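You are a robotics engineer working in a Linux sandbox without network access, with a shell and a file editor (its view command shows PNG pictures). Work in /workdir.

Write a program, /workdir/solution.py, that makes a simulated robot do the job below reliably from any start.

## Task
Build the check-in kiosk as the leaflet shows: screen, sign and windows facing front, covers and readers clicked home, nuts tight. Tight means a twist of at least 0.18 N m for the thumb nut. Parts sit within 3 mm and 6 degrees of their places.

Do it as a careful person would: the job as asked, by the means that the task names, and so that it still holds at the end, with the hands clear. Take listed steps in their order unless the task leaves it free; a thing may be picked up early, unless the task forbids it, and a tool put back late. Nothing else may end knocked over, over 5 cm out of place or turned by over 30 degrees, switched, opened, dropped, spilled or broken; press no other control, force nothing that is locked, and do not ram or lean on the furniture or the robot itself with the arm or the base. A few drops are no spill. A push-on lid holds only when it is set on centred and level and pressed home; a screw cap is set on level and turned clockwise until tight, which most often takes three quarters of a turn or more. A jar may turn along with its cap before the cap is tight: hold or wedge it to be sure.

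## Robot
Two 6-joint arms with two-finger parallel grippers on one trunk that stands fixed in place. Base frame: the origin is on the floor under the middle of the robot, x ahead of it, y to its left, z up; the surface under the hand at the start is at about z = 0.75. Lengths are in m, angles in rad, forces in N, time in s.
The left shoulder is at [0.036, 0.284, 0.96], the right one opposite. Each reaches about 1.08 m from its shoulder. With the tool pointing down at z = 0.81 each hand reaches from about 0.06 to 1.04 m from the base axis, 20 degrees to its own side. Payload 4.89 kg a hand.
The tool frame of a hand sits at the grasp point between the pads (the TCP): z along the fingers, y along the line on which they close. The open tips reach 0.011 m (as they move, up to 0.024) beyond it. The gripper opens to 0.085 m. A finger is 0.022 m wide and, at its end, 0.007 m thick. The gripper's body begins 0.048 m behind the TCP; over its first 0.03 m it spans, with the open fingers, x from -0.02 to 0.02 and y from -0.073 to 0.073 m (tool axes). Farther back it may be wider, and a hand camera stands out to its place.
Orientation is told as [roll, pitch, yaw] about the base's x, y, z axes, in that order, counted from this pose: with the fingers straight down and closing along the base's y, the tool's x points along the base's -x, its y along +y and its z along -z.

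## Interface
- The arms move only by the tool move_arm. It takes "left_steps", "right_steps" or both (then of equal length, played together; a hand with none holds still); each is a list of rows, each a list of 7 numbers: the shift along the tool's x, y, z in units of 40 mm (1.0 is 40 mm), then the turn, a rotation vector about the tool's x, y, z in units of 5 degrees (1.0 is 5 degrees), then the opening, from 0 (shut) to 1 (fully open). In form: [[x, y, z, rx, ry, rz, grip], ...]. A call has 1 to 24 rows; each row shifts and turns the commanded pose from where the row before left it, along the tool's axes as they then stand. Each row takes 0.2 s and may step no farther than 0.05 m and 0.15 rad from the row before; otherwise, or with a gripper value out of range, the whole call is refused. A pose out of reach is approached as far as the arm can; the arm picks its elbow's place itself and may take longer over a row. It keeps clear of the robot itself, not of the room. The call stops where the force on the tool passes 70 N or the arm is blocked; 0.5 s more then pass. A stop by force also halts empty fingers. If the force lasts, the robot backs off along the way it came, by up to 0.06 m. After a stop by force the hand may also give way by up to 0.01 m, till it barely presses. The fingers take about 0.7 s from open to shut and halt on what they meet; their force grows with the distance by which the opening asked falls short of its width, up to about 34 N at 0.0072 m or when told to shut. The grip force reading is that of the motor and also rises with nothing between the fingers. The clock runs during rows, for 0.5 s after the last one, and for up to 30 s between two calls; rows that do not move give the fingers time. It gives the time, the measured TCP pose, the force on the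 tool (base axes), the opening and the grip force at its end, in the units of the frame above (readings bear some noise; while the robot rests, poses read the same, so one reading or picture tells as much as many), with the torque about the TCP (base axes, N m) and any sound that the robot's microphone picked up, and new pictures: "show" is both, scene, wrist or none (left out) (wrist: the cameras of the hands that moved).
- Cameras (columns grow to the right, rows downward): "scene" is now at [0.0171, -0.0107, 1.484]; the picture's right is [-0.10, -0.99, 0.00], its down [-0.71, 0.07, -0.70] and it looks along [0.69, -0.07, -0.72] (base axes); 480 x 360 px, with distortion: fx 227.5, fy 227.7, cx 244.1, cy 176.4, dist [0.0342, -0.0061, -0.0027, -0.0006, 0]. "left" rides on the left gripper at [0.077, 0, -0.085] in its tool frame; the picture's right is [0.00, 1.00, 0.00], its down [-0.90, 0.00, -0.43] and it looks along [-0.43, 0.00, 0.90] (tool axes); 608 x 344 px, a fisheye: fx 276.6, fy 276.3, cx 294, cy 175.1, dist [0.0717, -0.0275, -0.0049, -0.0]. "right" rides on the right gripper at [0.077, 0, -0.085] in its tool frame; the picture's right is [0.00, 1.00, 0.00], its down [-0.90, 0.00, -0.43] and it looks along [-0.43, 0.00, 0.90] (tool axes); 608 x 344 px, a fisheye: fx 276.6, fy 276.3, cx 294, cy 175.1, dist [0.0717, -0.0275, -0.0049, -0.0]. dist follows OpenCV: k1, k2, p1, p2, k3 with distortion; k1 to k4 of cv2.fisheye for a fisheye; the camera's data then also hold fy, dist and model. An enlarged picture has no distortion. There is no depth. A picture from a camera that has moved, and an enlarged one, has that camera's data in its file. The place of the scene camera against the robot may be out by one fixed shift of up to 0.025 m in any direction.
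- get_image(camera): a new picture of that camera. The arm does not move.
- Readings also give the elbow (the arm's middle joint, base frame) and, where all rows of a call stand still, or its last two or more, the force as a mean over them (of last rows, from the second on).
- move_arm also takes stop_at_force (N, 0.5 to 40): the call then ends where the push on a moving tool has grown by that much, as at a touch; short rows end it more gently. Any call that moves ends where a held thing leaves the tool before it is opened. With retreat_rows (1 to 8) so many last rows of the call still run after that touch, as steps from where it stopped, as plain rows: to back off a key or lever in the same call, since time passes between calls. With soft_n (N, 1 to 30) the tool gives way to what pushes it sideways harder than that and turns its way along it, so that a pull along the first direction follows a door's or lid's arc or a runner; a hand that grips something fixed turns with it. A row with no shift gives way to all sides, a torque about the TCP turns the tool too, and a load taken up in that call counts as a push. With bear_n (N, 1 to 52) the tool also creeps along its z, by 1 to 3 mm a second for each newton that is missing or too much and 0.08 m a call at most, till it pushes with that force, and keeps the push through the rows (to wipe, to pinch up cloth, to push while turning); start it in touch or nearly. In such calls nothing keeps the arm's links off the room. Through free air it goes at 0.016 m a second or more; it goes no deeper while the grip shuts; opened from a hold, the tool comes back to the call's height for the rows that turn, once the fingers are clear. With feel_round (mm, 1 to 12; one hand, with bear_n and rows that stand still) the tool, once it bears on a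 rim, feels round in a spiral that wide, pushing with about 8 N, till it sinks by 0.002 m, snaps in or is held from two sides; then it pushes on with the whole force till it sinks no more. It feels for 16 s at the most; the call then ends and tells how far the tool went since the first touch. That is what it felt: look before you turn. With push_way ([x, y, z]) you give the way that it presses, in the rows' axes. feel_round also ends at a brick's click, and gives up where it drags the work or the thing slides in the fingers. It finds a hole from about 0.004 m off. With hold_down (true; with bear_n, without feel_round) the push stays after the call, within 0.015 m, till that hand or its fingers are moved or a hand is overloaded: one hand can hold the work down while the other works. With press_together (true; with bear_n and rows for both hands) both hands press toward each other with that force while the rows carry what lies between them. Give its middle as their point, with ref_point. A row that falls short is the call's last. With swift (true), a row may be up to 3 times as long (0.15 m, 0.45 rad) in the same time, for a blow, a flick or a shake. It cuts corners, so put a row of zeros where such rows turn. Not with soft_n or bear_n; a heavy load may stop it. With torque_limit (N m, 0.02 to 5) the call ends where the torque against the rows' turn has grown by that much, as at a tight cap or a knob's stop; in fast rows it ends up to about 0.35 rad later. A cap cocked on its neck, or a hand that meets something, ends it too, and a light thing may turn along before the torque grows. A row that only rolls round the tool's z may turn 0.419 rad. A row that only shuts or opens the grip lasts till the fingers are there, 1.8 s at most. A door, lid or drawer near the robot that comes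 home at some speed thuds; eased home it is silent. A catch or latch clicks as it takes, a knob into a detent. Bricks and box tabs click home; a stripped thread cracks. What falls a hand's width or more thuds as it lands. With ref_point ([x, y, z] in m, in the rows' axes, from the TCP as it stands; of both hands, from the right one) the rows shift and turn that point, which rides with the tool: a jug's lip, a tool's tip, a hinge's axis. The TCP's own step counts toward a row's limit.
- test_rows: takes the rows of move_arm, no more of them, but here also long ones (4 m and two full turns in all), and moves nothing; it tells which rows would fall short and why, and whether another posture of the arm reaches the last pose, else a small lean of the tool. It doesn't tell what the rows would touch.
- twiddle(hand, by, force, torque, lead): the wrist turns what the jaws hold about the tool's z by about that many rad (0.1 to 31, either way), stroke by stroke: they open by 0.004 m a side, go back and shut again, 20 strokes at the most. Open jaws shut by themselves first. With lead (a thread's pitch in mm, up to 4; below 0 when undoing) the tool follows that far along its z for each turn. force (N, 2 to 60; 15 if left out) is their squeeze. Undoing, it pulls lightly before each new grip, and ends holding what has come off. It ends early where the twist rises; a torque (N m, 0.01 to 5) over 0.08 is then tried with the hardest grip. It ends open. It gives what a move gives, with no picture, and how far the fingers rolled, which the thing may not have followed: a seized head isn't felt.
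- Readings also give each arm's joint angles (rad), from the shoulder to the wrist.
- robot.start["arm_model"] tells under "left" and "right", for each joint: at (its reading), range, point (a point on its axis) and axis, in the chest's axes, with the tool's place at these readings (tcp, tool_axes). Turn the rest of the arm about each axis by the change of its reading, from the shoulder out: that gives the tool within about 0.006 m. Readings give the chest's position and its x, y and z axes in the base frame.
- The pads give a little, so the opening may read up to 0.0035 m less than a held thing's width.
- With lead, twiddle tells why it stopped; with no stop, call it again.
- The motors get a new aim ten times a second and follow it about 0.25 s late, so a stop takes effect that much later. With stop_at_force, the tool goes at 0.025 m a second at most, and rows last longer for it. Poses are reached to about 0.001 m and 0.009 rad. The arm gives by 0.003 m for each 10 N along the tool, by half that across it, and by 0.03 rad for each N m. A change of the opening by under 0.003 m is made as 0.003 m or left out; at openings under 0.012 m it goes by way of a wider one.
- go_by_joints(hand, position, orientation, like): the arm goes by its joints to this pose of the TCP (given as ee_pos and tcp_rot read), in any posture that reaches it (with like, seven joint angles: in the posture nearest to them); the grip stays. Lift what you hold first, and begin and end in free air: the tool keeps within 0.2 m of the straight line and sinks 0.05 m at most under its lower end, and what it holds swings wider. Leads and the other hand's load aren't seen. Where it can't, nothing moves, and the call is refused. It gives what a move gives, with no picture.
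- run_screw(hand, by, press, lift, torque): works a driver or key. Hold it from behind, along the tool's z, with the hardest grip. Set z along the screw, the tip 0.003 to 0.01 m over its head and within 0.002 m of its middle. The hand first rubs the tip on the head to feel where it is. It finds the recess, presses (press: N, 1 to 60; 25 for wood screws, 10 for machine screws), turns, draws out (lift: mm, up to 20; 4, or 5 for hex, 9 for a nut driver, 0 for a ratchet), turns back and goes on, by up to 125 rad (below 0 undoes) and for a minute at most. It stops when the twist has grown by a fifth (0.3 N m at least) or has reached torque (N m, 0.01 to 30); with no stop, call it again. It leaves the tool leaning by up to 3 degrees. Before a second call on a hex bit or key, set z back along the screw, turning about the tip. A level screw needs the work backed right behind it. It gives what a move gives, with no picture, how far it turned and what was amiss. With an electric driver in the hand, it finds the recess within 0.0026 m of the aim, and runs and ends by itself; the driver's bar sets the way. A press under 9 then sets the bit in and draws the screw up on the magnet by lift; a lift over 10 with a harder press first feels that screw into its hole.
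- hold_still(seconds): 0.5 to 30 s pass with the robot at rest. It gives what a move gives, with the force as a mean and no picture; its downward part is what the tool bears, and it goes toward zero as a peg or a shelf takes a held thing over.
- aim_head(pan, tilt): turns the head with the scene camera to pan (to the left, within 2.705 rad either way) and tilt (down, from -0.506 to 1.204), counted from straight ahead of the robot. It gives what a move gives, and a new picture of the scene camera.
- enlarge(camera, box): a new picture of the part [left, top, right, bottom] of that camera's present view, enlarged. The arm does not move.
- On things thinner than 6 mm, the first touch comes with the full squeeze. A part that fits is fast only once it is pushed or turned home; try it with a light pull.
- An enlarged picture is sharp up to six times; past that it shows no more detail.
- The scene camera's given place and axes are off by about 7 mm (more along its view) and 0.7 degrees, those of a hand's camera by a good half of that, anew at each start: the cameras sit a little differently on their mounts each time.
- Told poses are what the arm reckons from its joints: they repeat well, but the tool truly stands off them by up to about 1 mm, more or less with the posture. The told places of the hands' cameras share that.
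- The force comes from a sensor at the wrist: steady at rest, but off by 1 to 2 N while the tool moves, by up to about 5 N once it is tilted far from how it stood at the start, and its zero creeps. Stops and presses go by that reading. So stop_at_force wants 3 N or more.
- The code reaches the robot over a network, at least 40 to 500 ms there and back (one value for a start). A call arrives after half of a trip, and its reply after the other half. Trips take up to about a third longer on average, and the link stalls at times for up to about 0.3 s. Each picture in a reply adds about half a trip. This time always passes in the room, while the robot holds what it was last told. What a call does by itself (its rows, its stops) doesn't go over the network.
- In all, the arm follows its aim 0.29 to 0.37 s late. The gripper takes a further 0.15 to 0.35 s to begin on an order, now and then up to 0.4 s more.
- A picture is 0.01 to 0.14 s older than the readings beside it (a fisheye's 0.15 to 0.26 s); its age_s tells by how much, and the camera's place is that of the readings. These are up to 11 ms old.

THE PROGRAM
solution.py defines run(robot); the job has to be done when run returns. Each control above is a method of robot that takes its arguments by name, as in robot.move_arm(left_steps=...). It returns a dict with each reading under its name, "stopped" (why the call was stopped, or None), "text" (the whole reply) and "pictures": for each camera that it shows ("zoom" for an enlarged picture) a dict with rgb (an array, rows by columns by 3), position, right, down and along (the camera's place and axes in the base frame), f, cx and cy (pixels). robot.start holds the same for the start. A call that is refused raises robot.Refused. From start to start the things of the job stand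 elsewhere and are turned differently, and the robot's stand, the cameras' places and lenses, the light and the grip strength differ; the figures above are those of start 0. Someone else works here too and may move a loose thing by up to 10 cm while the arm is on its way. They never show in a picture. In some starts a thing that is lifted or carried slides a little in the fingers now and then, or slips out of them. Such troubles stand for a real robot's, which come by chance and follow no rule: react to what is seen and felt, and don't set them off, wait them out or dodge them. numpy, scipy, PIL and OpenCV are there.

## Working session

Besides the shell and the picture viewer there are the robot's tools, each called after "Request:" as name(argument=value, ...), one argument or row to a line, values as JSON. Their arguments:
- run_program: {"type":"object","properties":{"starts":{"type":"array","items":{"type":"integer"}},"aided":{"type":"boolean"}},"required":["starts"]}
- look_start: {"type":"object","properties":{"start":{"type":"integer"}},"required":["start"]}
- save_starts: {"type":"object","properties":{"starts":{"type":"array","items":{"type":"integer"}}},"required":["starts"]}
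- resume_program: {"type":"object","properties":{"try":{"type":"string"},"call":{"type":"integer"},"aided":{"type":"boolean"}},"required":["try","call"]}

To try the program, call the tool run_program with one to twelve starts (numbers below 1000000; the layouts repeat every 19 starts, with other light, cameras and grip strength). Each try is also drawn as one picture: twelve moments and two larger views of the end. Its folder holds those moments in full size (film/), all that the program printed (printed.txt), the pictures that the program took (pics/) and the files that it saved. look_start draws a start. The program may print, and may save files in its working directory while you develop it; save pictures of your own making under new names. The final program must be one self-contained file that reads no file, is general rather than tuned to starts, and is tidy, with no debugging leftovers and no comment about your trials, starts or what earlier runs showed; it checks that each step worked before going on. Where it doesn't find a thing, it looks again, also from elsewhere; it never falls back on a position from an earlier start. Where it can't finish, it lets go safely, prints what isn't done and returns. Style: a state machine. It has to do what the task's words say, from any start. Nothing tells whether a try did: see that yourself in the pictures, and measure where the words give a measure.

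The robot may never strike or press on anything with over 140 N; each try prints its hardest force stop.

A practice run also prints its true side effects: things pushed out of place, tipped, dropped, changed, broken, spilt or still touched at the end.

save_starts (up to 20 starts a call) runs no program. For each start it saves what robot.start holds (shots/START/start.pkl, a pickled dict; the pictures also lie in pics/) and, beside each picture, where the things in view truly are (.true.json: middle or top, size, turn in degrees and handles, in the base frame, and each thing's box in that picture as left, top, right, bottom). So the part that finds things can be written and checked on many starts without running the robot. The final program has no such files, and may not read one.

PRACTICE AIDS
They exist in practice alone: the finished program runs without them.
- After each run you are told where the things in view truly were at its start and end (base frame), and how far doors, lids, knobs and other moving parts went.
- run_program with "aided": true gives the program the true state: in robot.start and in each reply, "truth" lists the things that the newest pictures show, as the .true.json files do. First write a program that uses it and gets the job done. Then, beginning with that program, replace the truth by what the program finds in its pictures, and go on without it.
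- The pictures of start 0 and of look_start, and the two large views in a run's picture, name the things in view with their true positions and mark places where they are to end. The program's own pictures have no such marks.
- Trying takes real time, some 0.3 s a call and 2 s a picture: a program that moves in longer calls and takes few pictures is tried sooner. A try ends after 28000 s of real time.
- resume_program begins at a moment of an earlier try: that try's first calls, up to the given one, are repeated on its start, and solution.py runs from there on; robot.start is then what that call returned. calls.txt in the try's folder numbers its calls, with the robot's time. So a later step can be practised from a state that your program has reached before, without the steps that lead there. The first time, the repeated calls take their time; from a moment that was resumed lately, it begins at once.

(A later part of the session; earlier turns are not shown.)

```bash
cd /workdir; cat src/a_geom.py src/b_models.py
```

```text
"""Builds the check-in kiosk from its leaflet.

The parts are found and followed by fitting their edge models to enlarged hand-camera
pictures. A planner picks a grasp that is free at both ends of each move, and lays a part
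down in between where it has to be turned over. A state machine takes each part through
look, grasp, carry, fit and check.
"""
import collections
import enum
import functools
import itertools

import cv2
import numpy as np
from scipy.spatial.transform import Rotation

# ---------------------------------------------------------------- geometry

X, Y, Z = np.eye(3)
MM = 1e-3
TABLE = 0.75
BOARD = 0.009
FINGERS_DOWN = np.diag([-1.0, 1.0, -1.0])
inv = np.linalg.inv
norm = np.linalg.norm


def rot(vector):
    return Rotation.from_rotvec(vector).as_matrix()


def rotvec(matrix):
    return Rotation.from_matrix(matrix).as_rotvec()


def unit(v):
    v = np.asarray(v, float)
    return v / np.maximum(norm(v, axis=-1, keepdims=True), 1e-12)


def pose(place=(0, 0, 0), axes=np.eye(3)):
    T = np.eye(4)
    T[:3, :3], T[:3, 3] = axes, place
    return T


def turned(axis, degrees):
    return pose(axes=rot(axis * np.radians(degrees)))


def shifted(T, by):
    return pose(T[:3, 3] + by, T[:3, :3])


def apply(T, points):
    return np.asarray(points, float) @ T[:3, :3].T + T[:3, 3]


def heading(T):
    return np.arctan2(T[1, 0], T[0, 0])


def angle(a, b):
    return np.arctan2(norm(np.cross(a, b)), a @ b)


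def swing(a, b):
    """Rotation vector of the shortest turn from direction a to direction b."""
    return unit(np.cross(a, b)) * angle(a, b)


def gap(A, B):
    """Distance and angle between two poses."""
    return norm(A[:3, 3] - B[:3, 3]), norm(rotvec(A[:3, :3].T @ B[:3, :3]))


class Boxes:
    """A set of oriented boxes."""

    def __init__(self, mid=(), half=(), axes=None):
        self.mid = np.reshape(mid, (-1, 3)).astype(float)
        self.half = np.reshape(half, (-1, 3)).astype(float)
        self.axes = np.tile(np.eye(3), (len(self.mid), 1, 1)) if axes is None else axes

    def __len__(self):
        return len(self.mid)

    def __getitem__(self, which):
        return Boxes(self.mid[which], self.half[which], self.axes[which].reshape(-1, 3, 3))

    def __add__(self, other):
        return Boxes(np.r_[self.mid, other.mid], np.r_[self.half, other.half],
                     np.r_[self.axes, other.axes])

    def at(self, T):
        return Boxes(apply(T, self.mid), self.half, T[:3, :3] @ self.axes)

    def corners(self):
        signs = np.array(list(itertools.product((-1, 1), repeat=3)))
        reach = np.einsum("bij,bcj->bci", self.axes, self.half[:, None] * signs)
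        return (self.mid[:, None] + reach).reshape(-1, 3)

    def depth(self, points):
        """How far each point lies inside each box (below zero: outside)."""
        local = np.einsum("bji,pbj->pbi", self.axes, points[:, None] - self.mid)
        return (self.half - np.abs(local)).min(2)

    def hide(self, points, eye):
        """For each point and box, whether the box lies between the point and the eye."""
        start = np.einsum("bji,bj->bi", self.axes, eye - self.mid)
        ray = ((points - eye) @ self.axes).transpose(1, 0, 2)
        ray[np.abs(ray) < 1e-9] = 1e-9
        half = self.half - 0.4 * MM
        a, b = (-half - start) / ray, (half - start) / ray
        enter, leave = np.minimum(a, b).max(2), np.maximum(a, b).min(2)
        return (enter < leave) & (enter < 1) & (leave > 0)

    def clearance(self, other, far=0.03):
        """Smallest gap to the other boxes by separating axes (below zero: they overlap)."""
        apart = other.mid[None] - self.mid[:, None]
        span, other_span = (np.einsum("bij,bj->bi", np.abs(s.axes), s.half) for s in (self, other))
        i, j = np.nonzero((np.abs(apart) - span[:, None] - other_span).max(2) < far)
        if not len(i):
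            return far
        A, B = self.axes[i].transpose(0, 2, 1), other.axes[j].transpose(0, 2, 1)
        ways = np.concatenate([A, B, np.cross(A[:, :, None], B[:, None]).reshape(-1, 9, 3)], 1)
        length = norm(ways, axis=2)
        gaps = (np.abs(ways @ apart[i, j][..., None])
                - np.abs(ways @ self.axes[i]) @ self.half[i][..., None]
                - np.abs(ways @ other.axes[j]) @ other.half[j][..., None])[..., 0]
        gaps = np.where(length > 0.01, gaps / np.maximum(length, 0.01), -1.0)
        return min(far, gaps.max(1).min())


class Shape:
    """A thing's solids and the edges that a camera sees of it, written in millimetres.

    Each edge sample holds the centre of its rounding, its direction, the normals of the two
    faces that meet there, the rounding's radius and the solid that it belongs to.
    """

    def __init__(self, spacing=4.0):
        self.spacing = spacing
        self.solids = Boxes()
        self.samples = np.zeros((0, 14))

    def _add(self, centre, along, first, second, radius):
        centre = np.atleast_2d(centre)
        columns = [np.broadcast_to(v, centre.shape) for v in (centre * MM, along, first, second)]
        extra = np.tile([radius * MM, len(self.solids) - 1], (len(centre), 1))
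        self.samples = np.r_[self.samples, np.hstack(columns + [extra])]

    def _spread(self, length):
        count = max(2, round(length / self.spacing))
        return ((np.arange(count) + 0.5) / count - 0.5)[:, None] * (length - min(2, length / 3))

    def _solid(self, wide, deep, z, at):
        half = np.array([wide, deep, z[1] - z[0]]) / 2
        mid = np.array([*at, (z[0] + z[1]) / 2])
        self.solids += Boxes(mid * MM, half * MM)
        return mid, half

    def block(self, wide, deep, z, at=(0, 0), bevel=0.6):
        mid, half = self._solid(wide, deep, z, at)
        for k, a, b in itertools.product(range(3), (-1, 1), (-1, 1)):
            first, second = a * np.eye(3)[k - 1], b * np.eye(3)[k - 2]
            centre = mid + (first + second) * (half - bevel)
            along = np.eye(3)[k]
            self._add(centre + self._spread(2 * half[k]) * along, along, first, second, bevel)
        return self

    def rod(self, across, z, at=(0, 0), bevel=0.0):
        mid, half = self._solid(across, across, z, at)
        for way in (Z, -Z):
            self._add(mid + self._spread(2 * half[2]) * Z, way, 0 * Z, 0 * Z, across / 2)
            out = self._spokes(across)
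            centre = mid + way * (half[2] - bevel) + out * (across / 2 - bevel)
            self._add(centre, np.cross(Z, out), way, out, bevel)
        return self

    def _spokes(self, across):
        count = max(12, round(np.pi * across / self.spacing))
        turn = np.arange(count) * 2 * np.pi / count
        return np.c_[np.cos(turn), np.sin(turn), 0 * turn]

    def square(self, wide, deep, at, facing=Z):
        """A window, or the rim of a hole, on the last solid."""
        across = np.cross(facing, X)
        for way, other, length, width in ((X, across, wide, deep), (across, X, deep, wide)):
            for side in (-0.5, 0.5):
                centre = at + side * width * other + self._spread(length) * way
                self._add(centre, way, facing, facing, 0)
        return self

    def circle(self, across, at, facing=Z):
        out = self._spokes(across)
        self._add(at + out * across / 2, np.cross(Z, out), facing, facing, 0)
        return self

    def join(self, other, T):
        """Takes in another shape at that pose."""
        samples = other.samples[::max(round(self.spacing / other.spacing), 1)].copy()
        samples[:, :12] = (samples[:, :12].reshape(-1, 3) @ T[:3, :3].T).reshape(-1, 12)
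        samples[:, :3] += T[:3, 3]
        samples[:, 13] += len(self.solids)
        self.samples = np.r_[self.samples, samples]
        self.solids += other.solids.at(T)
        return self

    def done(self):
        """Drops the edges that are buried in, or flush with, another solid."""
        centre, _, first, second, radius, owner = self._columns()
        others = np.arange(len(self.solids)) != owner[:, None]
        corner = centre + (first + second) * radius[:, None]
        covered = [((self.solids.depth(corner + (a * first + b * second) * 0.1 * MM) > 0)
                    & others).any(1) for a, b in ((1, 1), (1, -1), (-1, 1))]
        free = (covered[0] == (covered[1] | covered[2])) & ~(covered[1] & covered[2])
        self.samples = self.samples[free]
        corners = self.solids.corners()
        self.low, self.high = corners.min(0), corners.max(0)
        self.mid, self.size = (self.low + self.high) / 2, self.high - self.low
        return self

    def _columns(self):
        s = self.samples
        return s[:, 0:3], s[:, 3:6], s[:, 6:9], s[:, 9:12], s[:, 12], s[:, 13].astype(int)

    def outline(self, eye):
        """Points and directions of the edges seen from the eye, all in the thing's own frame."""
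        centre, along, first, second, radius, owner = self._columns()
        view = unit(eye - centre)
        a, b = (first * view).sum(1), (second * view).sum(1)
        bulge = first + second
        side = unit(np.cross(along, view))
        side[(side * bulge).sum(1) < 0] *= -1
        points = centre + radius[:, None] * np.where(((a > 0) & (b > 0))[:, None], unit(bulge), side)
        seen = ((np.maximum(a, b) > 0.2) | ~bulge.any(1)) & (np.abs((along * view).sum(1)) < 0.96)
        index = np.flatnonzero(seen)
        if len(self.solids) > 1:
            probe = points[index] + bulge[index] * radius[index, None] * 0.4
            hidden = self.solids.hide(probe, eye)
            hidden[np.arange(len(index)), owner[index]] = False
            index = index[~hidden.any(1)]
        return points[index], along[index], index


# ---------------------------------------------------------------- the things of the job

BOX_TURNS = sorted(np.round(Rotation.create_group("O").as_matrix()), key=lambda R: -np.trace(R) - 9 * R[2, 2])
HALF_TURN = [rot(Z * k * np.pi) for k in range(2)]
QUARTER_TURNS = [rot(Z * k * np.pi / 2) for k in range(4)]
ROUND = [rot(Z * k * np.pi / 6) for k in range(12)]


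def either_way_up(turns):
    return turns + [turn @ rot(X * np.pi) for turn in turns]


class Kind:
    """One sort of thing (lengths in mm).

    colour: its top's tint against the base plate, and how far that may be off.
    same: the turns that change nothing about it.
    face: the print, window or hole (middle, normal, width, height) that tells which way it faces.
    grips: where the pads may close on it, as (height, axis, width).
    """

    def __init__(self, name, shape, colour, same=(np.eye(3),), face=None, grips=()):
        self.name, self.shape, self.face, self.grips = name, shape.done(), face, grips
        self.colour = np.array(colour)
        self.round = len(same) >= len(ROUND)
        self.same = np.array([pose(shape.mid - R @ shape.mid, R) for R in same])
        self.body = shape.solids[[shape.solids.half.prod(1).argmax()]]
        mid, size = (self.body.mid[0], 2 * self.body.half[0]) if face else (shape.mid, shape.size)
        self.alike = []
        for R in BOX_TURNS:
            same_size = np.allclose(np.abs(R) @ size, size, atol=2.5 * MM)
            known = any(np.allclose(A[:3, :3] @ S, R) for A in self.alike for S in same)
            tellable = R[2, 2] > -0.5 or (face is not None and shape.size.max() < 0.06)
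            if same_size and tellable and not known:
                self.alike.append(pose(mid - R @ mid, R))

    def likeness(self, tints):
        return np.exp(-(((tints - self.colour[0]) / self.colour[1]) ** 2).sum(-1) / 8).astype(np.float32)

    def resting(self, R, height=TABLE):
        """Its pose at this orientation, with its middle over the origin and its foot at that height."""
        middle = R @ self.shape.mid
        foot = (self.shape.solids.corners() @ R[2]).min()
        return pose((-middle[0], -middle[1], height - foot), R)

    def rests(self):
        """The orientations in which it stands or lies on a level top, upright first."""
        found = []
        for R in BOX_TURNS:
            on_end = abs(R[2, 0]) > 0.5 and self.shape.size[0] > 0.1 - MM
            known = any(np.allclose(R[2] @ S[:3, :3], A[2]) for A in found for S in self.same)
            if not on_end and not known:
                found.append(R)
        return found

    def steady(self, R):
        """Whether it stays put when it is set down this way."""
        corners = apply(self.resting(R, 0), self.shape.solids.corners())
        foot = corners[corners[:, 2] < 0.5 * MM]
        rolls = self.round and abs(R[2, 2]) < 0.5
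        return not rolls and np.ptp(foot[:, :2], axis=0).min() > 0.15 * corners[:, 2].max()

    def stances(self, any_side):
        """The poses to look for: on the table, on a board, or propped on a board's edge."""
        small = self.shape.size.max() < 0.07
        leans = [rot(rot(Z * k * np.pi / 3) @ X * 0.3) for k in range(6 * small)]
        poses = []
        for R in self.rests()[:None if any_side else 1]:
            poses += [self.resting(R, TABLE + height) for height in (0, BOARD / 2, BOARD, 0.014)]
            poses += [self.resting(lean @ R) for lean in leans]
        return poses


def base_shape():
    shape = Shape(5).block(260, 200, (0, 14), bevel=1.5).block(199.6, 37.8, (14, 26), (0, 68.2), 0.8)
    for x, wide in ((-70, 51.1), (0, 63.1), (70, 51.1)):
        shape.square(wide, 29.1, (x, 68.2, 25))
    for x in (-92, 92):
        shape.block(32.2, 30.3, (14, 42), (x, 0), 0.8).square(24.3, 22.3, (x, 0, 41))
    shape.block(43.7, 43.7, (14, 18.7), (-94, -66)).rod(10, (18.7, 45), (-94, -66), 0.8)
    shape.block(28.4, 21.4, (14, 25), (-22, -66), 1).square(12.4, 5.3, (-22, -66, 24))
    shape.block(23.4, 23.4, (14, 25), (42, -66), 1).square(9.3, 9.3, (42, -66, 24))
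    return shape.block(30.8, 30.8, (14, 24), (96, -66), 0.8).square(22.8, 22.8, (96, -66, 23))


def post_shape():
    shape = Shape(3).block(24, 22, (0, 28)).block(10.2, 10.8, (28, 150), bevel=0.1)
    for y in (-8.1, 8.1):
        shape.block(23.6, 5.4, (28, 150), (0, y), 0.2)
    return shape.rod(6, (150, 172), bevel=0.8)


def rail_shape():
    shape = Shape(3).block(216, 24, (0, 12), bevel=0.1).circle(7.9, (-92, 0, 12)).circle(7.9, (92, 0, 12))
    return shape.block(108, 14.4, (12, 21), bevel=1).square(100.5, 6.4, (0, 0, 20))


def ring_shape(across, hole, high):
    return Shape(2).rod(across, (0, high)).circle(hole, (0, 0, high)).circle(hole, (0, 0, 0), -Z)


def reader_shape(peg, body, window):
    shape = Shape(2).block(*peg[:2], (0, peg[2]), bevel=0.1)
    shape.block(*body[:2], (peg[2], peg[2] + body[2]), bevel=2)
    return shape.square(*window[:2], (0, -body[1] / 2, window[2]), -Y)


def printer_cover_shape():
    return Shape(2).block(51, 51, (0, 40)).square(34, 6, (0, -25.5, 17.8), -Y).square(45, 45, (0, 0, 1), -Z)


def board_shape(*racks):
    shape = Shape(8).block(238, 298, (0, 9), bevel=1)
    for at, wide, deep, high in racks:
        shape.block(wide, deep, (9, 9 + high), at, 1.5)
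    return shape


def leaflet_shape():
    shape = Shape(10).block(420, 4, (0, 302))
    for z in (51, 139):
        shape.square(402, 88, (0, -2, z), -Y)
    return shape


GREY = ((0.03, -0.03, 0.3), (0.07, 0.1, 9.0))
WHITE = ((0.03, -0.05, 0.42), (0.06, 0.08, 0.3))
BLACK = ((0.03, -0.02, -0.42), (0.07, 0.08, 0.3))
WOOD = ((0.17, -0.27, 0.03), (0.1, 0.15, 0.4))
TEAL = ((-0.52, -0.03, -0.1), (0.2, 0.1, 0.4))
GREEN = ((-0.53, -0.44, -0.22), (0.2, 0.15, 0.4))
RED = ((0.7, -0.07, -0.18), (0.25, 0.12, 0.4))
ORANGE = ((0.55, -0.48, 0.03), (0.18, 0.2, 0.4))
BLUE = ((-0.23, 0.46, -0.15), (0.15, 0.2, 0.4))

BASE = Kind("base", base_shape(), ((0, 0, 0), (0.2, 0.25, 1)))
LEAFLET = Kind("leaflet", leaflet_shape(), GREY)
PACK = Kind("power pack", Shape(2).block(62, 28, (0, 30)), GREEN, either_way_up(HALF_TURN),
            grips=((15, Y, 28), (15, Z, 30), (15, X, 62)))
BLOCK = Kind("ballast block", Shape(2).block(50, 28, (0, 30)), GREY, either_way_up(HALF_TURN),
             grips=((15, Y, 28), (15, Z, 30), (15, X, 50)))
COVER = Kind("ballast cover", Shape(3).block(207, 45, (0, 36)), WHITE, HALF_TURN,
             grips=((18, Y, 45), (18, Z, 36)))
POST = Kind("post", post_shape(), GREY, HALF_TURN, grips=((124, Y, 21.6), (75, Y, 21.6), (75, X, 23.6)))
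SILL = Kind("sill", Shape(3).block(146, 20, (0, 16), bevel=1).block(172, 9, (0, 16), bevel=1), BLACK,
            either_way_up(HALF_TURN), grips=((8, Y, 20), (8, Z, 16)))
TABLET = Kind("tablet", Shape(3).block(172, 9, (0, 105), bevel=1), BLACK,
              face=((0, -4.5, 38.5), -Y, 82, 25), grips=((82, Y, 9),))
RAIL = Kind("rail", rail_shape(), WHITE, HALF_TURN, grips=((6, Y, 24),))
SIGN = Kind("sign", Shape(3).block(100, 6, (0, 46)), TEAL,
            face=((0, -3, 35.5), -Y, 74, 11), grips=((31, Y, 6),))
NUT = Kind("thumb nut", Shape(2).rod(14, (0, 4)).rod(27.5, (4, 15)).circle(6.5, (0, 0, 15)), BLACK, ROUND,
           grips=((9.5, Y, 27.4), (7.5, Z, 15)))
HOLDER = Kind("stylus holder", Shape(2).block(22, 22, (0, 40)).square(11, 11, (0, 0, 38)), WHITE,
              QUARTER_TURNS, face=((0, 0, 38.5), Z, 11, 11), grips=((24, Y, 22),))
ROLL = Kind("label roll", ring_shape(37.6, 12, 28), WHITE, either_way_up(ROUND),
            grips=((14, Y, 37.4), (14, Z, 28)))
STYLUS = Kind("stylus", Shape(3).rod(9, (0, 95), bevel=1), RED, either_way_up(ROUND), grips=((72, Y, 9),))
ORANGE_READER = Kind("orange reader", reader_shape((8.6, 8.6, 10.5), (30, 28, 42), (20, 18, 32.6)), ORANGE,
                     face=((0, -14, 32.6), -Y, 20, 18), grips=((31.5, X, 30), (31.5, Y, 28)))
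BLUE_READER = Kind("blue reader", reader_shape((12, 5, 10.5), (44, 24, 36), (34, 17, 31.2)), BLUE,
                   face=((0, -12, 31.2), -Y, 34, 17), grips=((28, X, 44), (28, Y, 24)))
PRINTER_COVER = Kind("printer cover", printer_cover_shape(), TEAL,
                     face=((0, -25.5, 17.8), -Y, 34, 6), grips=((22, X, 51), (22, Y, 51)))

# Each parts board, a part that comes in one of its racks, and where that rack is.
BOARDS = (
    (Kind("frame board", board_shape(((0, 60), 114, 18, 12), ((0, 125), 188, 22, 16),
                                     ((-96, 60), 38, 36, 20), ((96, 60), 38, 36, 20)), WOOD), SIGN, (0, 60)),
    (Kind("small parts board", board_shape(((-82, 35), 31, 23, 13), ((-74, 113), 22, 22, 30),
                                           ((76, 112), 27, 27, 13)), WOOD), BLUE_READER, (-82, 35)),
)
LOOSE_KINDS = (POST, TABLET, SIGN, COVER, RAIL, SILL, PRINTER_COVER, BLUE_READER, STYLUS, PACK,
               ORANGE_READER, ROLL, NUT, HOLDER, BLOCK)


class Place:
    """Where a part belongs on the base (mm), how deep it goes in, and how hard it is pushed home (N)."""

    def __init__(self, kind, at, depth, push, clicks=False):
        self.kind, self.pose, self.depth = kind, pose(np.multiply(at, MM)), depth * MM
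        self.push, self.clicks = push, clicks


LEAFLET_STEPS = (
    Place(PACK, (0, 68.2, 14), 12, 8),
    Place(BLOCK, (-70, 68.2, 14), 12, 8),
    Place(BLOCK, (70, 68.2, 14), 12, 8),
    Place(COVER, (0, 68.2, 14), 30, 34, clicks=True),
    Place(POST, (-92, 0, 14), 28, 20),
    Place(POST, (92, 0, 14), 28, 20),
    Place(SILL, (0, 0, 42), 122, 8),
    Place(TABLET, (0, 0, 58), 106, 8),
    Place(RAIL, (0, 0, 164), 22, 10),
    Place(NUT, (-92, 0, 176), 10, 4),
    Place(NUT, (92, 0, 176), 10, 4),
    Place(SIGN, (0, 0, 176), 9, 10),
    Place(HOLDER, (96, -66, 14), 10, 10),
    Place(ROLL, (-94, -66, 18.7), 26, 5),
    Place(ORANGE_READER, (42, -66, 14.5), 10.5, 34, clicks=True),
    Place(BLUE_READER, (-22, -66, 14.5), 10.5, 34, clicks=True),
    Place(PRINTER_COVER, (-94, -66, 14), 33, 34, clicks=True),
    Place(STYLUS, (96, -66, 17), 37, 4),
)
```

```bash
cd /workdir; cat src/c_vision.py
```

```text
# ---------------------------------------------------------------- edge fitting

CAMERA = pose([0.077, 0, -0.085], np.array([[0, -0.9018, -0.4322], [1, 0, 0], [0, -0.4322, 0.9018]]))
FAINT = 0.04
PRINTED = 0.17


def sample(image, u, v):
    return cv2.remap(image, u.astype(np.float32), v.astype(np.float32), cv2.INTER_LINEAR,
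                     borderMode=cv2.BORDER_REPLICATE)


def line_map(image, faint):
    """Each pixel's edge as a vector at twice its angle, at most 1 long."""
    gx, gy = (cv2.Sobel(image, -1, dx, 1 - dx, scale=0.25) for dx in (1, 0))
    xx, yy, xy = (cv2.transform(a * b, np.ones((1, 3))) for a, b in ((gx, gx), (gy, gy), (gx, gy)))
    return cv2.merge([yy - xx, -2 * xy]) / (xx + yy + faint ** 2)[..., None]


class Camera:
    """A hand camera's place on the tool, and how the base plate's colour looks to it."""

    def __init__(self):
        self.mount = CAMERA.copy()
        self.plate = np.log([150.0, 150.0, 150.0])


class View:
    """An enlarged picture, with where it was taken from and what stood in front of it."""

    def __init__(self, picture, tool, camera, fingers):
        self.rgb = np.ascontiguousarray(picture["rgb"], np.uint8)
        self.f, self.centre = picture["f"], np.array([picture["cx"], picture["cy"]]) - 0.5
        self.tool, self.camera, self.fingers = tool, camera, fingers
        self.size = np.array(self.rgb.shape[1::-1])
        self._soft = {}
        self.clear = np.ones(self.rgb.shape[:2], np.float32)
        for corners in fingers.corners().reshape(-1, 8, 3):
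            pixels, depth = self.project(corners)
            if depth.min() > 0.01:
                cv2.fillConvexPoly(self.clear, cv2.convexHull(pixels.astype(np.int32)), 0)

    @property
    def pose(self):
        return self.tool @ self.camera.mount

    def soft(self, blur):
        """The picture's logarithm, blurred by about so many pixels."""
        level = int(np.clip(np.round(np.log2(max(blur, 0.1) / 0.8)), 0, 3))
        if level not in self._soft:
            image = np.log(self.rgb.astype(np.float32) + 30)
            self._soft[level] = cv2.GaussianBlur(image, (0, 0), 0.8 * 2 ** level)
        return self._soft[level]

    def forget(self):
        self._soft = {}

    def project(self, points):
        T = self.pose
        local = (points - T[:3, 3]) @ T[:3, :3]
        depth = np.maximum(local[..., 2], 1e-3)
        return self.f * local[..., :2] / depth[..., None] + self.centre, depth

    def shows(self, points, others=None):
        pixels, _ = self.project(points)
        seen = ((pixels > 4) & (pixels < self.size - 5)).all(1)
        blockers = self.fingers if others is None else self.fingers + others
        if len(blockers) and seen.any():
            seen[seen] = ~blockers.hide(points[seen], self.pose[:3, 3]).any(1)
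        return seen

    def colours(self, points):
        pixels, _ = self.project(points)
        return sample(self.soft(0.8), pixels[:, :1], pixels[:, 1:])[:, 0]

    def trace(self, points, along, reach):
        """Looks across each model edge for the picture's edge.

        Gives the edge's normal in the picture, the found edge's place along that normal, and
        its strength from 0 to 1.
        """
        pixels, depth = self.project(points)
        way = unit(self.project(points + along * MM)[0] - pixels)
        normal = way[:, ::-1] * (1, -1)
        step = max(reach * self.f / np.median(depth) / 9, 0.6)
        ticks = np.arange(-11, 12)
        stretch = max(step, min(3.0, 0.6 * MM * self.f / np.median(depth)), 1.2)
        grid = (pixels[:, None, None] + normal[:, None, None] * (ticks * step)[:, None, None]
                + way[:, None, None] * (np.arange(-2, 3) * stretch)[:, None])
        grid = grid.reshape(len(points), -1, 2)
        patch = sample(self.soft(0.8 * step), grid[..., 0], grid[..., 1]).reshape(-1, len(ticks), 5, 3)
        slope = patch[:, 2:] - patch[:, :-2]
        mean = slope.mean(2)
        slant = norm(slope[:, :, 3:].mean(2) - slope[:, :, :2].mean(2), axis=2)
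        rise = norm(mean, axis=2)
        peak = (rise[:, 1:-1] >= rise[:, :-2]) & (rise[:, 1:-1] > rise[:, 2:])
        clean = np.maximum(rise - 0.5 * slant, 0)[:, 1:-1] ** 2
        strength = peak * clean / (clean + FAINT ** 2)
        nearness = np.exp(-0.5 * (ticks[2:-2] / 6.0) ** 2)
        best = (strength * (0.15 + rise[:, 1:-1]) ** 0.5 * nearness).argmax(1)
        rows = np.arange(len(points))
        a, b, c = (rise[rows, best + k] for k in range(3))
        offset = ticks[2:-2][best] + np.clip(0.5 * (a - c) / np.minimum(a - 2 * b + c, -1e-9), -1, 1)
        return normal, (normal * pixels).sum(1) + offset * step, strength[rows, best]

    def misses(self, points, normal, found):
        """How far, in metres, the found edges lie off the points, and which way that is."""
        pixels, depth = self.project(points)
        flat = (pixels - self.centre) / self.f
        way = np.c_[normal, -(normal * flat).sum(1)] @ self.pose[:3, :3].T
        return (found - (normal * pixels).sum(1)) * depth / self.f, way


def match(shape, T, view, reach, others=None):
    """The shape's edges at pose T paired with the edges of one view."""
    points, along, index = shape.outline(apply(inv(T), view.pose[:3, 3]))
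    seen = view.shows(apply(T, points), others)
    if seen.sum() < 3:
        return None
    points, along = points[seen], along[seen]
    return (points, *view.trace(apply(T, points), along @ T[:3, :3].T, reach), index[seen])


def matches(shape, T, views, reach, others=None):
    pairs = ((view, match(shape, T, view, reach, others)) for view in views)
    return [(view, *pair) for view, pair in pairs if pair is not None]


def agreement(shape, T, views, others=None):
    """The share of the shape's visible edges that the views bear out, and how many are visible."""
    hits = []
    for view, points, normal, found, strength, _ in matches(shape, T, views, 1.2 * MM, others):
        points = apply(T, points)
        slack = 0.4 * MM + 0.7 * view.project(points)[1] / view.f
        hits.append(strength * np.exp(-0.5 * (view.misses(points, normal, found)[0] / slack) ** 2))
    hits = np.concatenate(hits + [[]])
    return hits.sum() / (len(hits) + 5), len(hits)


def around(T, middle, axes, spans, steps):
    """Poses near T: shifted along two axes and turned about a third (mm and degrees)."""
    ticks = [np.arange(-(span // step), span // step + 1) * step for span, step in zip(spans, steps)]
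    shifts = (ticks[0][:, None, None] * axes[0] + ticks[1][:, None] * axes[1]).reshape(-1, 3) * MM
    poses = np.array([pose(middle) @ turned(axes[2], turn) @ pose(-middle) @ T for turn in ticks[2]])
    poses = np.repeat(poses[:, None], len(shifts), 1)
    poses[..., :3, 3] += shifts
    return poses.reshape(-1, 4, 4)


def hunt(shape, poses, views, blur, others=None):
    """The one of these poses whose edges the views, blurred by so many mm, bear out best."""
    T, votes = poses[len(poses) // 2], np.zeros(len(poses))
    for view in views:
        points, along, _ = shape.outline(apply(inv(T), view.pose[:3, 3]))
        seen = np.flatnonzero(view.shows(apply(T, points), others))
        if len(seen) < 3:
            continue
        seen = seen[::len(seen) // 150 + 1]
        ends = np.r_[points[seen], points[seen] + along[seen] * MM]
        pixels, depth = view.project(ends @ poses[:, :3, :3].transpose(0, 2, 1) + poses[:, None, :3, 3])
        pixels, ahead = np.split(pixels, 2, 1)
        u, v = np.moveaxis(unit(ahead - pixels), 2, 0)
        sigma = max(blur * MM * view.f / np.median(depth), 0.8)
        lines = line_map(cv2.GaussianBlur(view.soft(0.8), (0, 0), sigma), FAINT / sigma)
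        lines = sample(lines * view.clear[..., None], pixels[..., 0], pixels[..., 1])
        votes += (lines[..., 0] * (u * u - v * v) + lines[..., 1] * 2 * u * v).sum(1)
    return poses[votes.argmax()]


def belief(spread, axes=np.eye(3)):
    """The weight of knowing a pose within so many mm along, and degrees about, the axes."""
    frame = np.kron(np.eye(2), axes)
    return frame @ np.diag(np.multiply(spread, [MM] * 3 + [np.pi / 180] * 3) ** -2.0) @ frame.T


FREE = belief((20, 20, 20, 20, 20, 20))
LEVEL = belief((20, 20, 20, 0.05, 0.05, 20))
ON_TOP = belief((20, 20, 0.05, 0.02, 0.02, 20))


def solve(shape, T, pairs, reach, first, weight, camera=None):
    """Moves T, and the camera on its mount if one is given, to close the gaps between paired edges."""
    for _ in range(3):
        middle = apply(T, shape.mid)
        drift = np.r_[middle - apply(first, shape.mid), rotvec(T[:3, :3] @ first[:3, :3].T)]
        H, g = np.eye(12) * 1e4, np.r_[-weight @ drift, np.zeros(6)]
        H[:6, :6] = weight
        for view, points, normal, found, strength, _ in pairs:
            points, eye = apply(T, points), view.pose
            miss, way = view.misses(points, normal, found)
            J = np.c_[way, np.cross(points - middle, way), np.zeros((len(way), 6))]
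            if camera is not None:
                J[:, 6:] = -np.c_[way @ eye[:3, :3], np.cross(points - eye[:3, 3], way) @ eye[:3, :3]]
            noise = 0.1 * MM + 0.3 * norm(middle - eye[:3, 3]) / view.f
            trust = strength / (1 + (miss / (0.3 * reach)) ** 2) ** 2 * shape.spacing / 15 / noise ** 2
            H += J.T @ (J * trust[:, None])
            g += J.T @ (trust * miss)
        step = np.linalg.solve(H, g)
        T = pose(middle + step[:3], rot(step[3:6])) @ pose(-middle) @ T
        if camera is not None:
            camera.mount = camera.mount @ pose(step[6:9], rot(step[9:]))
    return T


def fit(shape, T, views, reaches, others=None, weight=FREE, first=None, camera=None):
    """The pose near T that lays the shape's edges on those found within each reach (mm) in turn."""
    first = T if first is None else first
    for reach in np.multiply(reaches, MM):
        T = solve(shape, T, matches(shape, T, views, reach, others), reach, first, weight, camera)
    return T


def calibrate(camera, views, T):
    """Finds how a camera truly sits on its hand from views of the base; gives the base's pose."""
    shape, pairs = BASE.shape, []
    for view in views:
        ray = unit(T[:3, 3] - view.pose[:3, 3])
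        poses = [around(shifted(T, ray * far * MM), T[:3, 3], (X, Y, Z), (22, 22, 2), (2, 2, 1))
                 for far in (-16, -8, 0, 8, 16)]
        seen = hunt(shape, np.concatenate(poses), [view], 0.8)
        pairs += matches(shape, fit(shape, seen, [view], (3, 2, 2, 1.5)), [view], 1.5 * MM)
    for reach in (0.1, 0.02, 0.005):
        T = solve(shape, T, pairs, reach, T, LEVEL, camera)
    T = fit(shape, T, views, (2, 1.5, 1, 1), weight=LEVEL, camera=camera)
    plate = apply(T, np.mgrid[-60:61:10, -35:36:10, 14:15].reshape(3, -1).T * MM)
    camera.plate = np.median(np.concatenate([view.colours(plate) for view in views]), 0)
    return T


def tint(logs):
    """Red over green, blue over green, and brightness."""
    return np.stack([logs[..., 0] - logs[..., 1], logs[..., 2] - logs[..., 1], logs.mean(-1)], -1)


def top_tint(kind, T, views, others):
    """The colour of the side that is uppermost."""
    solid = kind.body.at(T)
    up = np.abs(solid.axes[0, 2]).argmax()
    grid = np.insert(np.mgrid[-0.7:0.7:5j, -0.7:0.7:5j].reshape(2, -1).T, up, np.sign(solid.axes[0, 2, up]), 1)
    points = solid.mid + (grid * solid.half) @ solid.axes[0].T
    seen = [(view, points[view.shows(points, others)]) for view in views]
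    colours = [view.colours(points) - view.camera.plate for view, points in seen if len(points)]
    return np.median(tint(np.concatenate(colours)), 0) if colours else kind.colour[0]


def print_contrast(kind, T, views, others):
    """How much the place where the print should be stands out from its surround; None if unseen."""
    middle, normal, wide, high = kind.face
    grid = np.mgrid[-0.5:0.5:11j, -0.5:0.5:11j].reshape(2, -1).T
    rim = grid[np.abs(grid).max(1) == 0.5]
    flat = np.r_[grid * (wide - 2, high - 2), rim * (wide + 4, high + 4)]
    points = apply(T, (middle + flat @ [X, np.cross(normal, X)]) * MM)
    values, weights = [], []
    for view in views:
        square_on = unit(view.pose[:3, 3] - points.mean(0)) @ T[:3, :3] @ normal
        if square_on > 0.3 and view.shows(points, others).mean() > 0.9:
            inside, outside = np.split(view.colours(points), [len(grid)])
            values.append(norm(inside.mean(0) - np.median(outside, 0)))
            weights.append(square_on ** 2)
    return np.average(values, weights=weights) if values else None


# ---------------------------------------------------------------- searching the table

class Relief:
    """The edges and colours that several views agree on, level by level above the table."""

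    CELL, STEP, WAYS, MARGIN = 2 * MM, 3 * MM, 12, 0.25

    def __init__(self, views, low, high):
        self.views, self.low = views, np.array(low)
        self.cells = np.ceil((np.array(high) - low) / self.CELL).astype(int)
        self.pad = round(self.MARGIN / self.CELL)
        self.levels = {}

    def level(self, k):
        if k not in self.levels:
            total = np.zeros((*self.cells[::-1], 6), np.float32)
            for view in self.views:
                self._lay(view, TABLE + k * self.STEP, total)
            count = total[..., 5] + 0.3
            turn = np.arange(self.WAYS) * 2 * np.pi / self.WAYS
            edges = [(total[..., 0] * np.cos(t) + total[..., 1] * np.sin(t)) / count for t in turn]
            edges = [np.pad(np.clip(e * 8 + 0.5, 0, 7).astype(np.uint8), self.pad).ravel() for e in edges]
            self.levels[k] = edges, tint(total[..., 2:5] / (count[..., None] - 0.299))
        return self.levels[k]

    def _lay(self, view, height, total):
        eye, fine = view.pose, self.CELL / 2
        corners = np.array([(0, 0), (1, 0), (0, 1), (1, 1)]) * view.size
        rays = np.c_[(corners - view.centre) / view.f, np.ones(4)] @ eye[:3, :3].T
        ground = eye[:2, 3] + rays[:, :2] * (eye[2, 3] - height) / np.maximum(-rays[:, 2:], 0.2)
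        first = np.clip((ground.min(0) - self.low) // self.CELL, 0, self.cells).astype(int)
        last = np.clip((ground.max(0) - self.low) // self.CELL, 0, self.cells).astype(int)
        if (last - first).min() < 2 or eye[2, 3] < height + 0.08:
            return
        origin = np.r_[self.low + first * self.CELL - fine / 2, height]
        lens = np.array([[view.f, 0, view.centre[0]], [0, view.f, view.centre[1]], [0, 0, 1]])
        plane = lens @ eye[:3, :3].T @ np.c_[X * fine, Y * fine, origin - eye[:3, 3]]
        size, flags = tuple(last - first), cv2.INTER_LINEAR | cv2.WARP_INVERSE_MAP
        flat = cv2.warpPerspective(view.soft(0.8), plane, tuple(2 * (last - first)), flags=flags,
                                   borderMode=cv2.BORDER_REPLICATE)
        lines = line_map(flat, 1.5 * FAINT)
        lines, flat = (cv2.resize(v, size, interpolation=cv2.INTER_AREA) for v in (lines, flat))
        clear = cv2.warpPerspective(view.clear, plane @ np.diag([2, 2, 1]), size, flags=flags)
        layer = np.dstack([lines, flat - view.camera.plate.astype(np.float32), np.ones_like(clear)])
        total[first[1]:last[1], first[0]:last[0]] += layer * clear[..., None]

    def search(self, kind, poses, count, yaws=None):
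        """The likeliest places for a thing that rests in one of these poses, turned any way."""
        shape, wide = kind.shape, self.cells[0] + 2 * self.pad
        length = self.cells[1] * wide
        best = np.zeros(self.cells[::-1], np.float32)
        which = np.zeros((*self.cells[::-1], 2), np.int16)
        for n, T in enumerate(poses):
            points, along, _ = shape.outline(apply(inv(T), 3 * Z))
            points, along = apply(T, points), along @ T[:3, :3].T
            chosen = np.flatnonzero(np.abs(along[:, 2]) < 0.6)
            chosen = chosen[np.linspace(0, len(chosen) - 1, 36).round().astype(int)]
            points, along = points[chosen], along[chosen]
            levels = [self.level(k) for k in np.round((points[:, 2] - TABLE) / self.STEP).astype(int)]
            spins = sum(np.allclose(S[:3, :3] @ T[2, :3], T[2, :3]) for S in kind.same)
            step = np.degrees(3 * MM / norm(points[:, :2], axis=1).max())
            top, top_yaw = np.zeros(length, np.uint8), np.zeros(length, np.int16)
            for yaw in yaws or range(0, 360 // spins, max(round(step), 1)):
                cells = np.round(apply(turned(Z, yaw), points)[:, :2] / self.CELL).astype(int)
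                starts = (cells[:, 1] + self.pad) * wide + cells[:, 0]
                ways = (np.arctan2(along[:, 1], along[:, 0]) + np.radians(yaw)) / np.pi * self.WAYS
                votes = np.zeros(length, np.uint8)
                for (edges, _), way, start in zip(levels, ways.round().astype(int) % self.WAYS, starts):
                    votes += edges[way][start:start + length]
                np.putmask(top_yaw, votes > top, yaw)
                np.maximum(top, votes, out=top)
            top, top_yaw = (v.reshape(-1, wide)[:, self.pad:-self.pad] for v in (top, top_yaw))
            patch = int(np.clip(0.7 * np.ptp(points[:, :2], axis=0).min() / self.CELL, 2, 12))
            tints = levels[np.argsort(points[:, 2])[18]][1]
            score = top * (0.4 + 0.6 * cv2.blur(kind.likeness(tints), (patch, patch)))
            better = score > best
            best[better], which[better, 0], which[better, 1] = score[better], n, top_yaw[better]
        found = []
        for _ in range(count):
            row, column = np.unravel_index(best.argmax(), best.shape)
            n, yaw = which[row, column]
            place = self.low + np.array([column, row]) * self.CELL
            found.append((best[row, column], shifted(turned(Z, yaw) @ poses[n], np.r_[place, 0])))
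            cv2.circle(best, (int(column), int(row)), 7, 0, -1)
        return found


def likelihood(kind, T, views, others):
    """How well edges and colour bear out a thing at this pose, from 0 to 1."""
    return agreement(kind.shape, T, views, others)[0] * (0.4 + 0.6 * kind.likeness(top_tint(kind, T, views, others)))


def facing(kind, T, views, others):
    """The likeliest of the poses that look like T, and whether the print was plainly seen."""
    options = []
    for turn in kind.alike:
        guess = fit(kind.shape, T @ turn, views, (2, 1.5, 1.2), others)
        contrast = kind.face and print_contrast(kind, guess, views, others)
        printed = 0 if contrast is None else 2 * np.clip(contrast - PRINTED, -0.1, 0.15)
        options.append((*agreement(kind.shape, guess, views, others), printed, guess))
    edges = np.mean([option[1] for option in options]) + 1
    _, _, printed, T = max(options, key=lambda option: (option[0] - 0.35) * option[1] / edges + option[2])
    return T, printed > 0.15


def examine(kind, T, views, others):
    """Fits a thing near T whichever way it faces; gives how well it is borne out, and its pose."""
    shape = kind.shape
    views = [view for view in views if view.shows(apply(T, shape.mid[None]))[0] or shape.size.max() > 0.1]
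    T = facing(kind, fit(shape, T, views, (5, 4, 3, 2, 1.5), others), views, others)[0]
    return likelihood(kind, T, views, others), T


def settle(kind, T, views, others):
    """Fits a thing closely: level if that is borne out about as well as any tilt."""
    shape, up = kind.shape, np.abs(T[2, :3]).argmax()
    axes = rot(swing(T[:3, up] * np.sign(T[2, up]), Z)) @ T[:3, :3]
    middle = apply(T, shape.mid)
    level = [shifted(kind.resting(axes, TABLE + height), middle * (1, 1, 0)) for height in (0, BOARD)]
    level.append(pose(middle - axes @ shape.mid, axes))
    fits = []
    for reaches in ((2, 1.5, 1, 1), (5, 3, 2, 1.5, 1)):
        for guess in level:
            if abs(apply(guess, shape.mid)[2] - middle[2]) < 7 * MM:
                fits.append((0.05, fit(shape, guess, views, reaches, others, LEVEL)))
        fits.append((0, fit(shape, T, views, reaches, others)))
    return max(fits, key=lambda entry: entry[0] + agreement(shape, entry[1], views, others)[0])[1]
```

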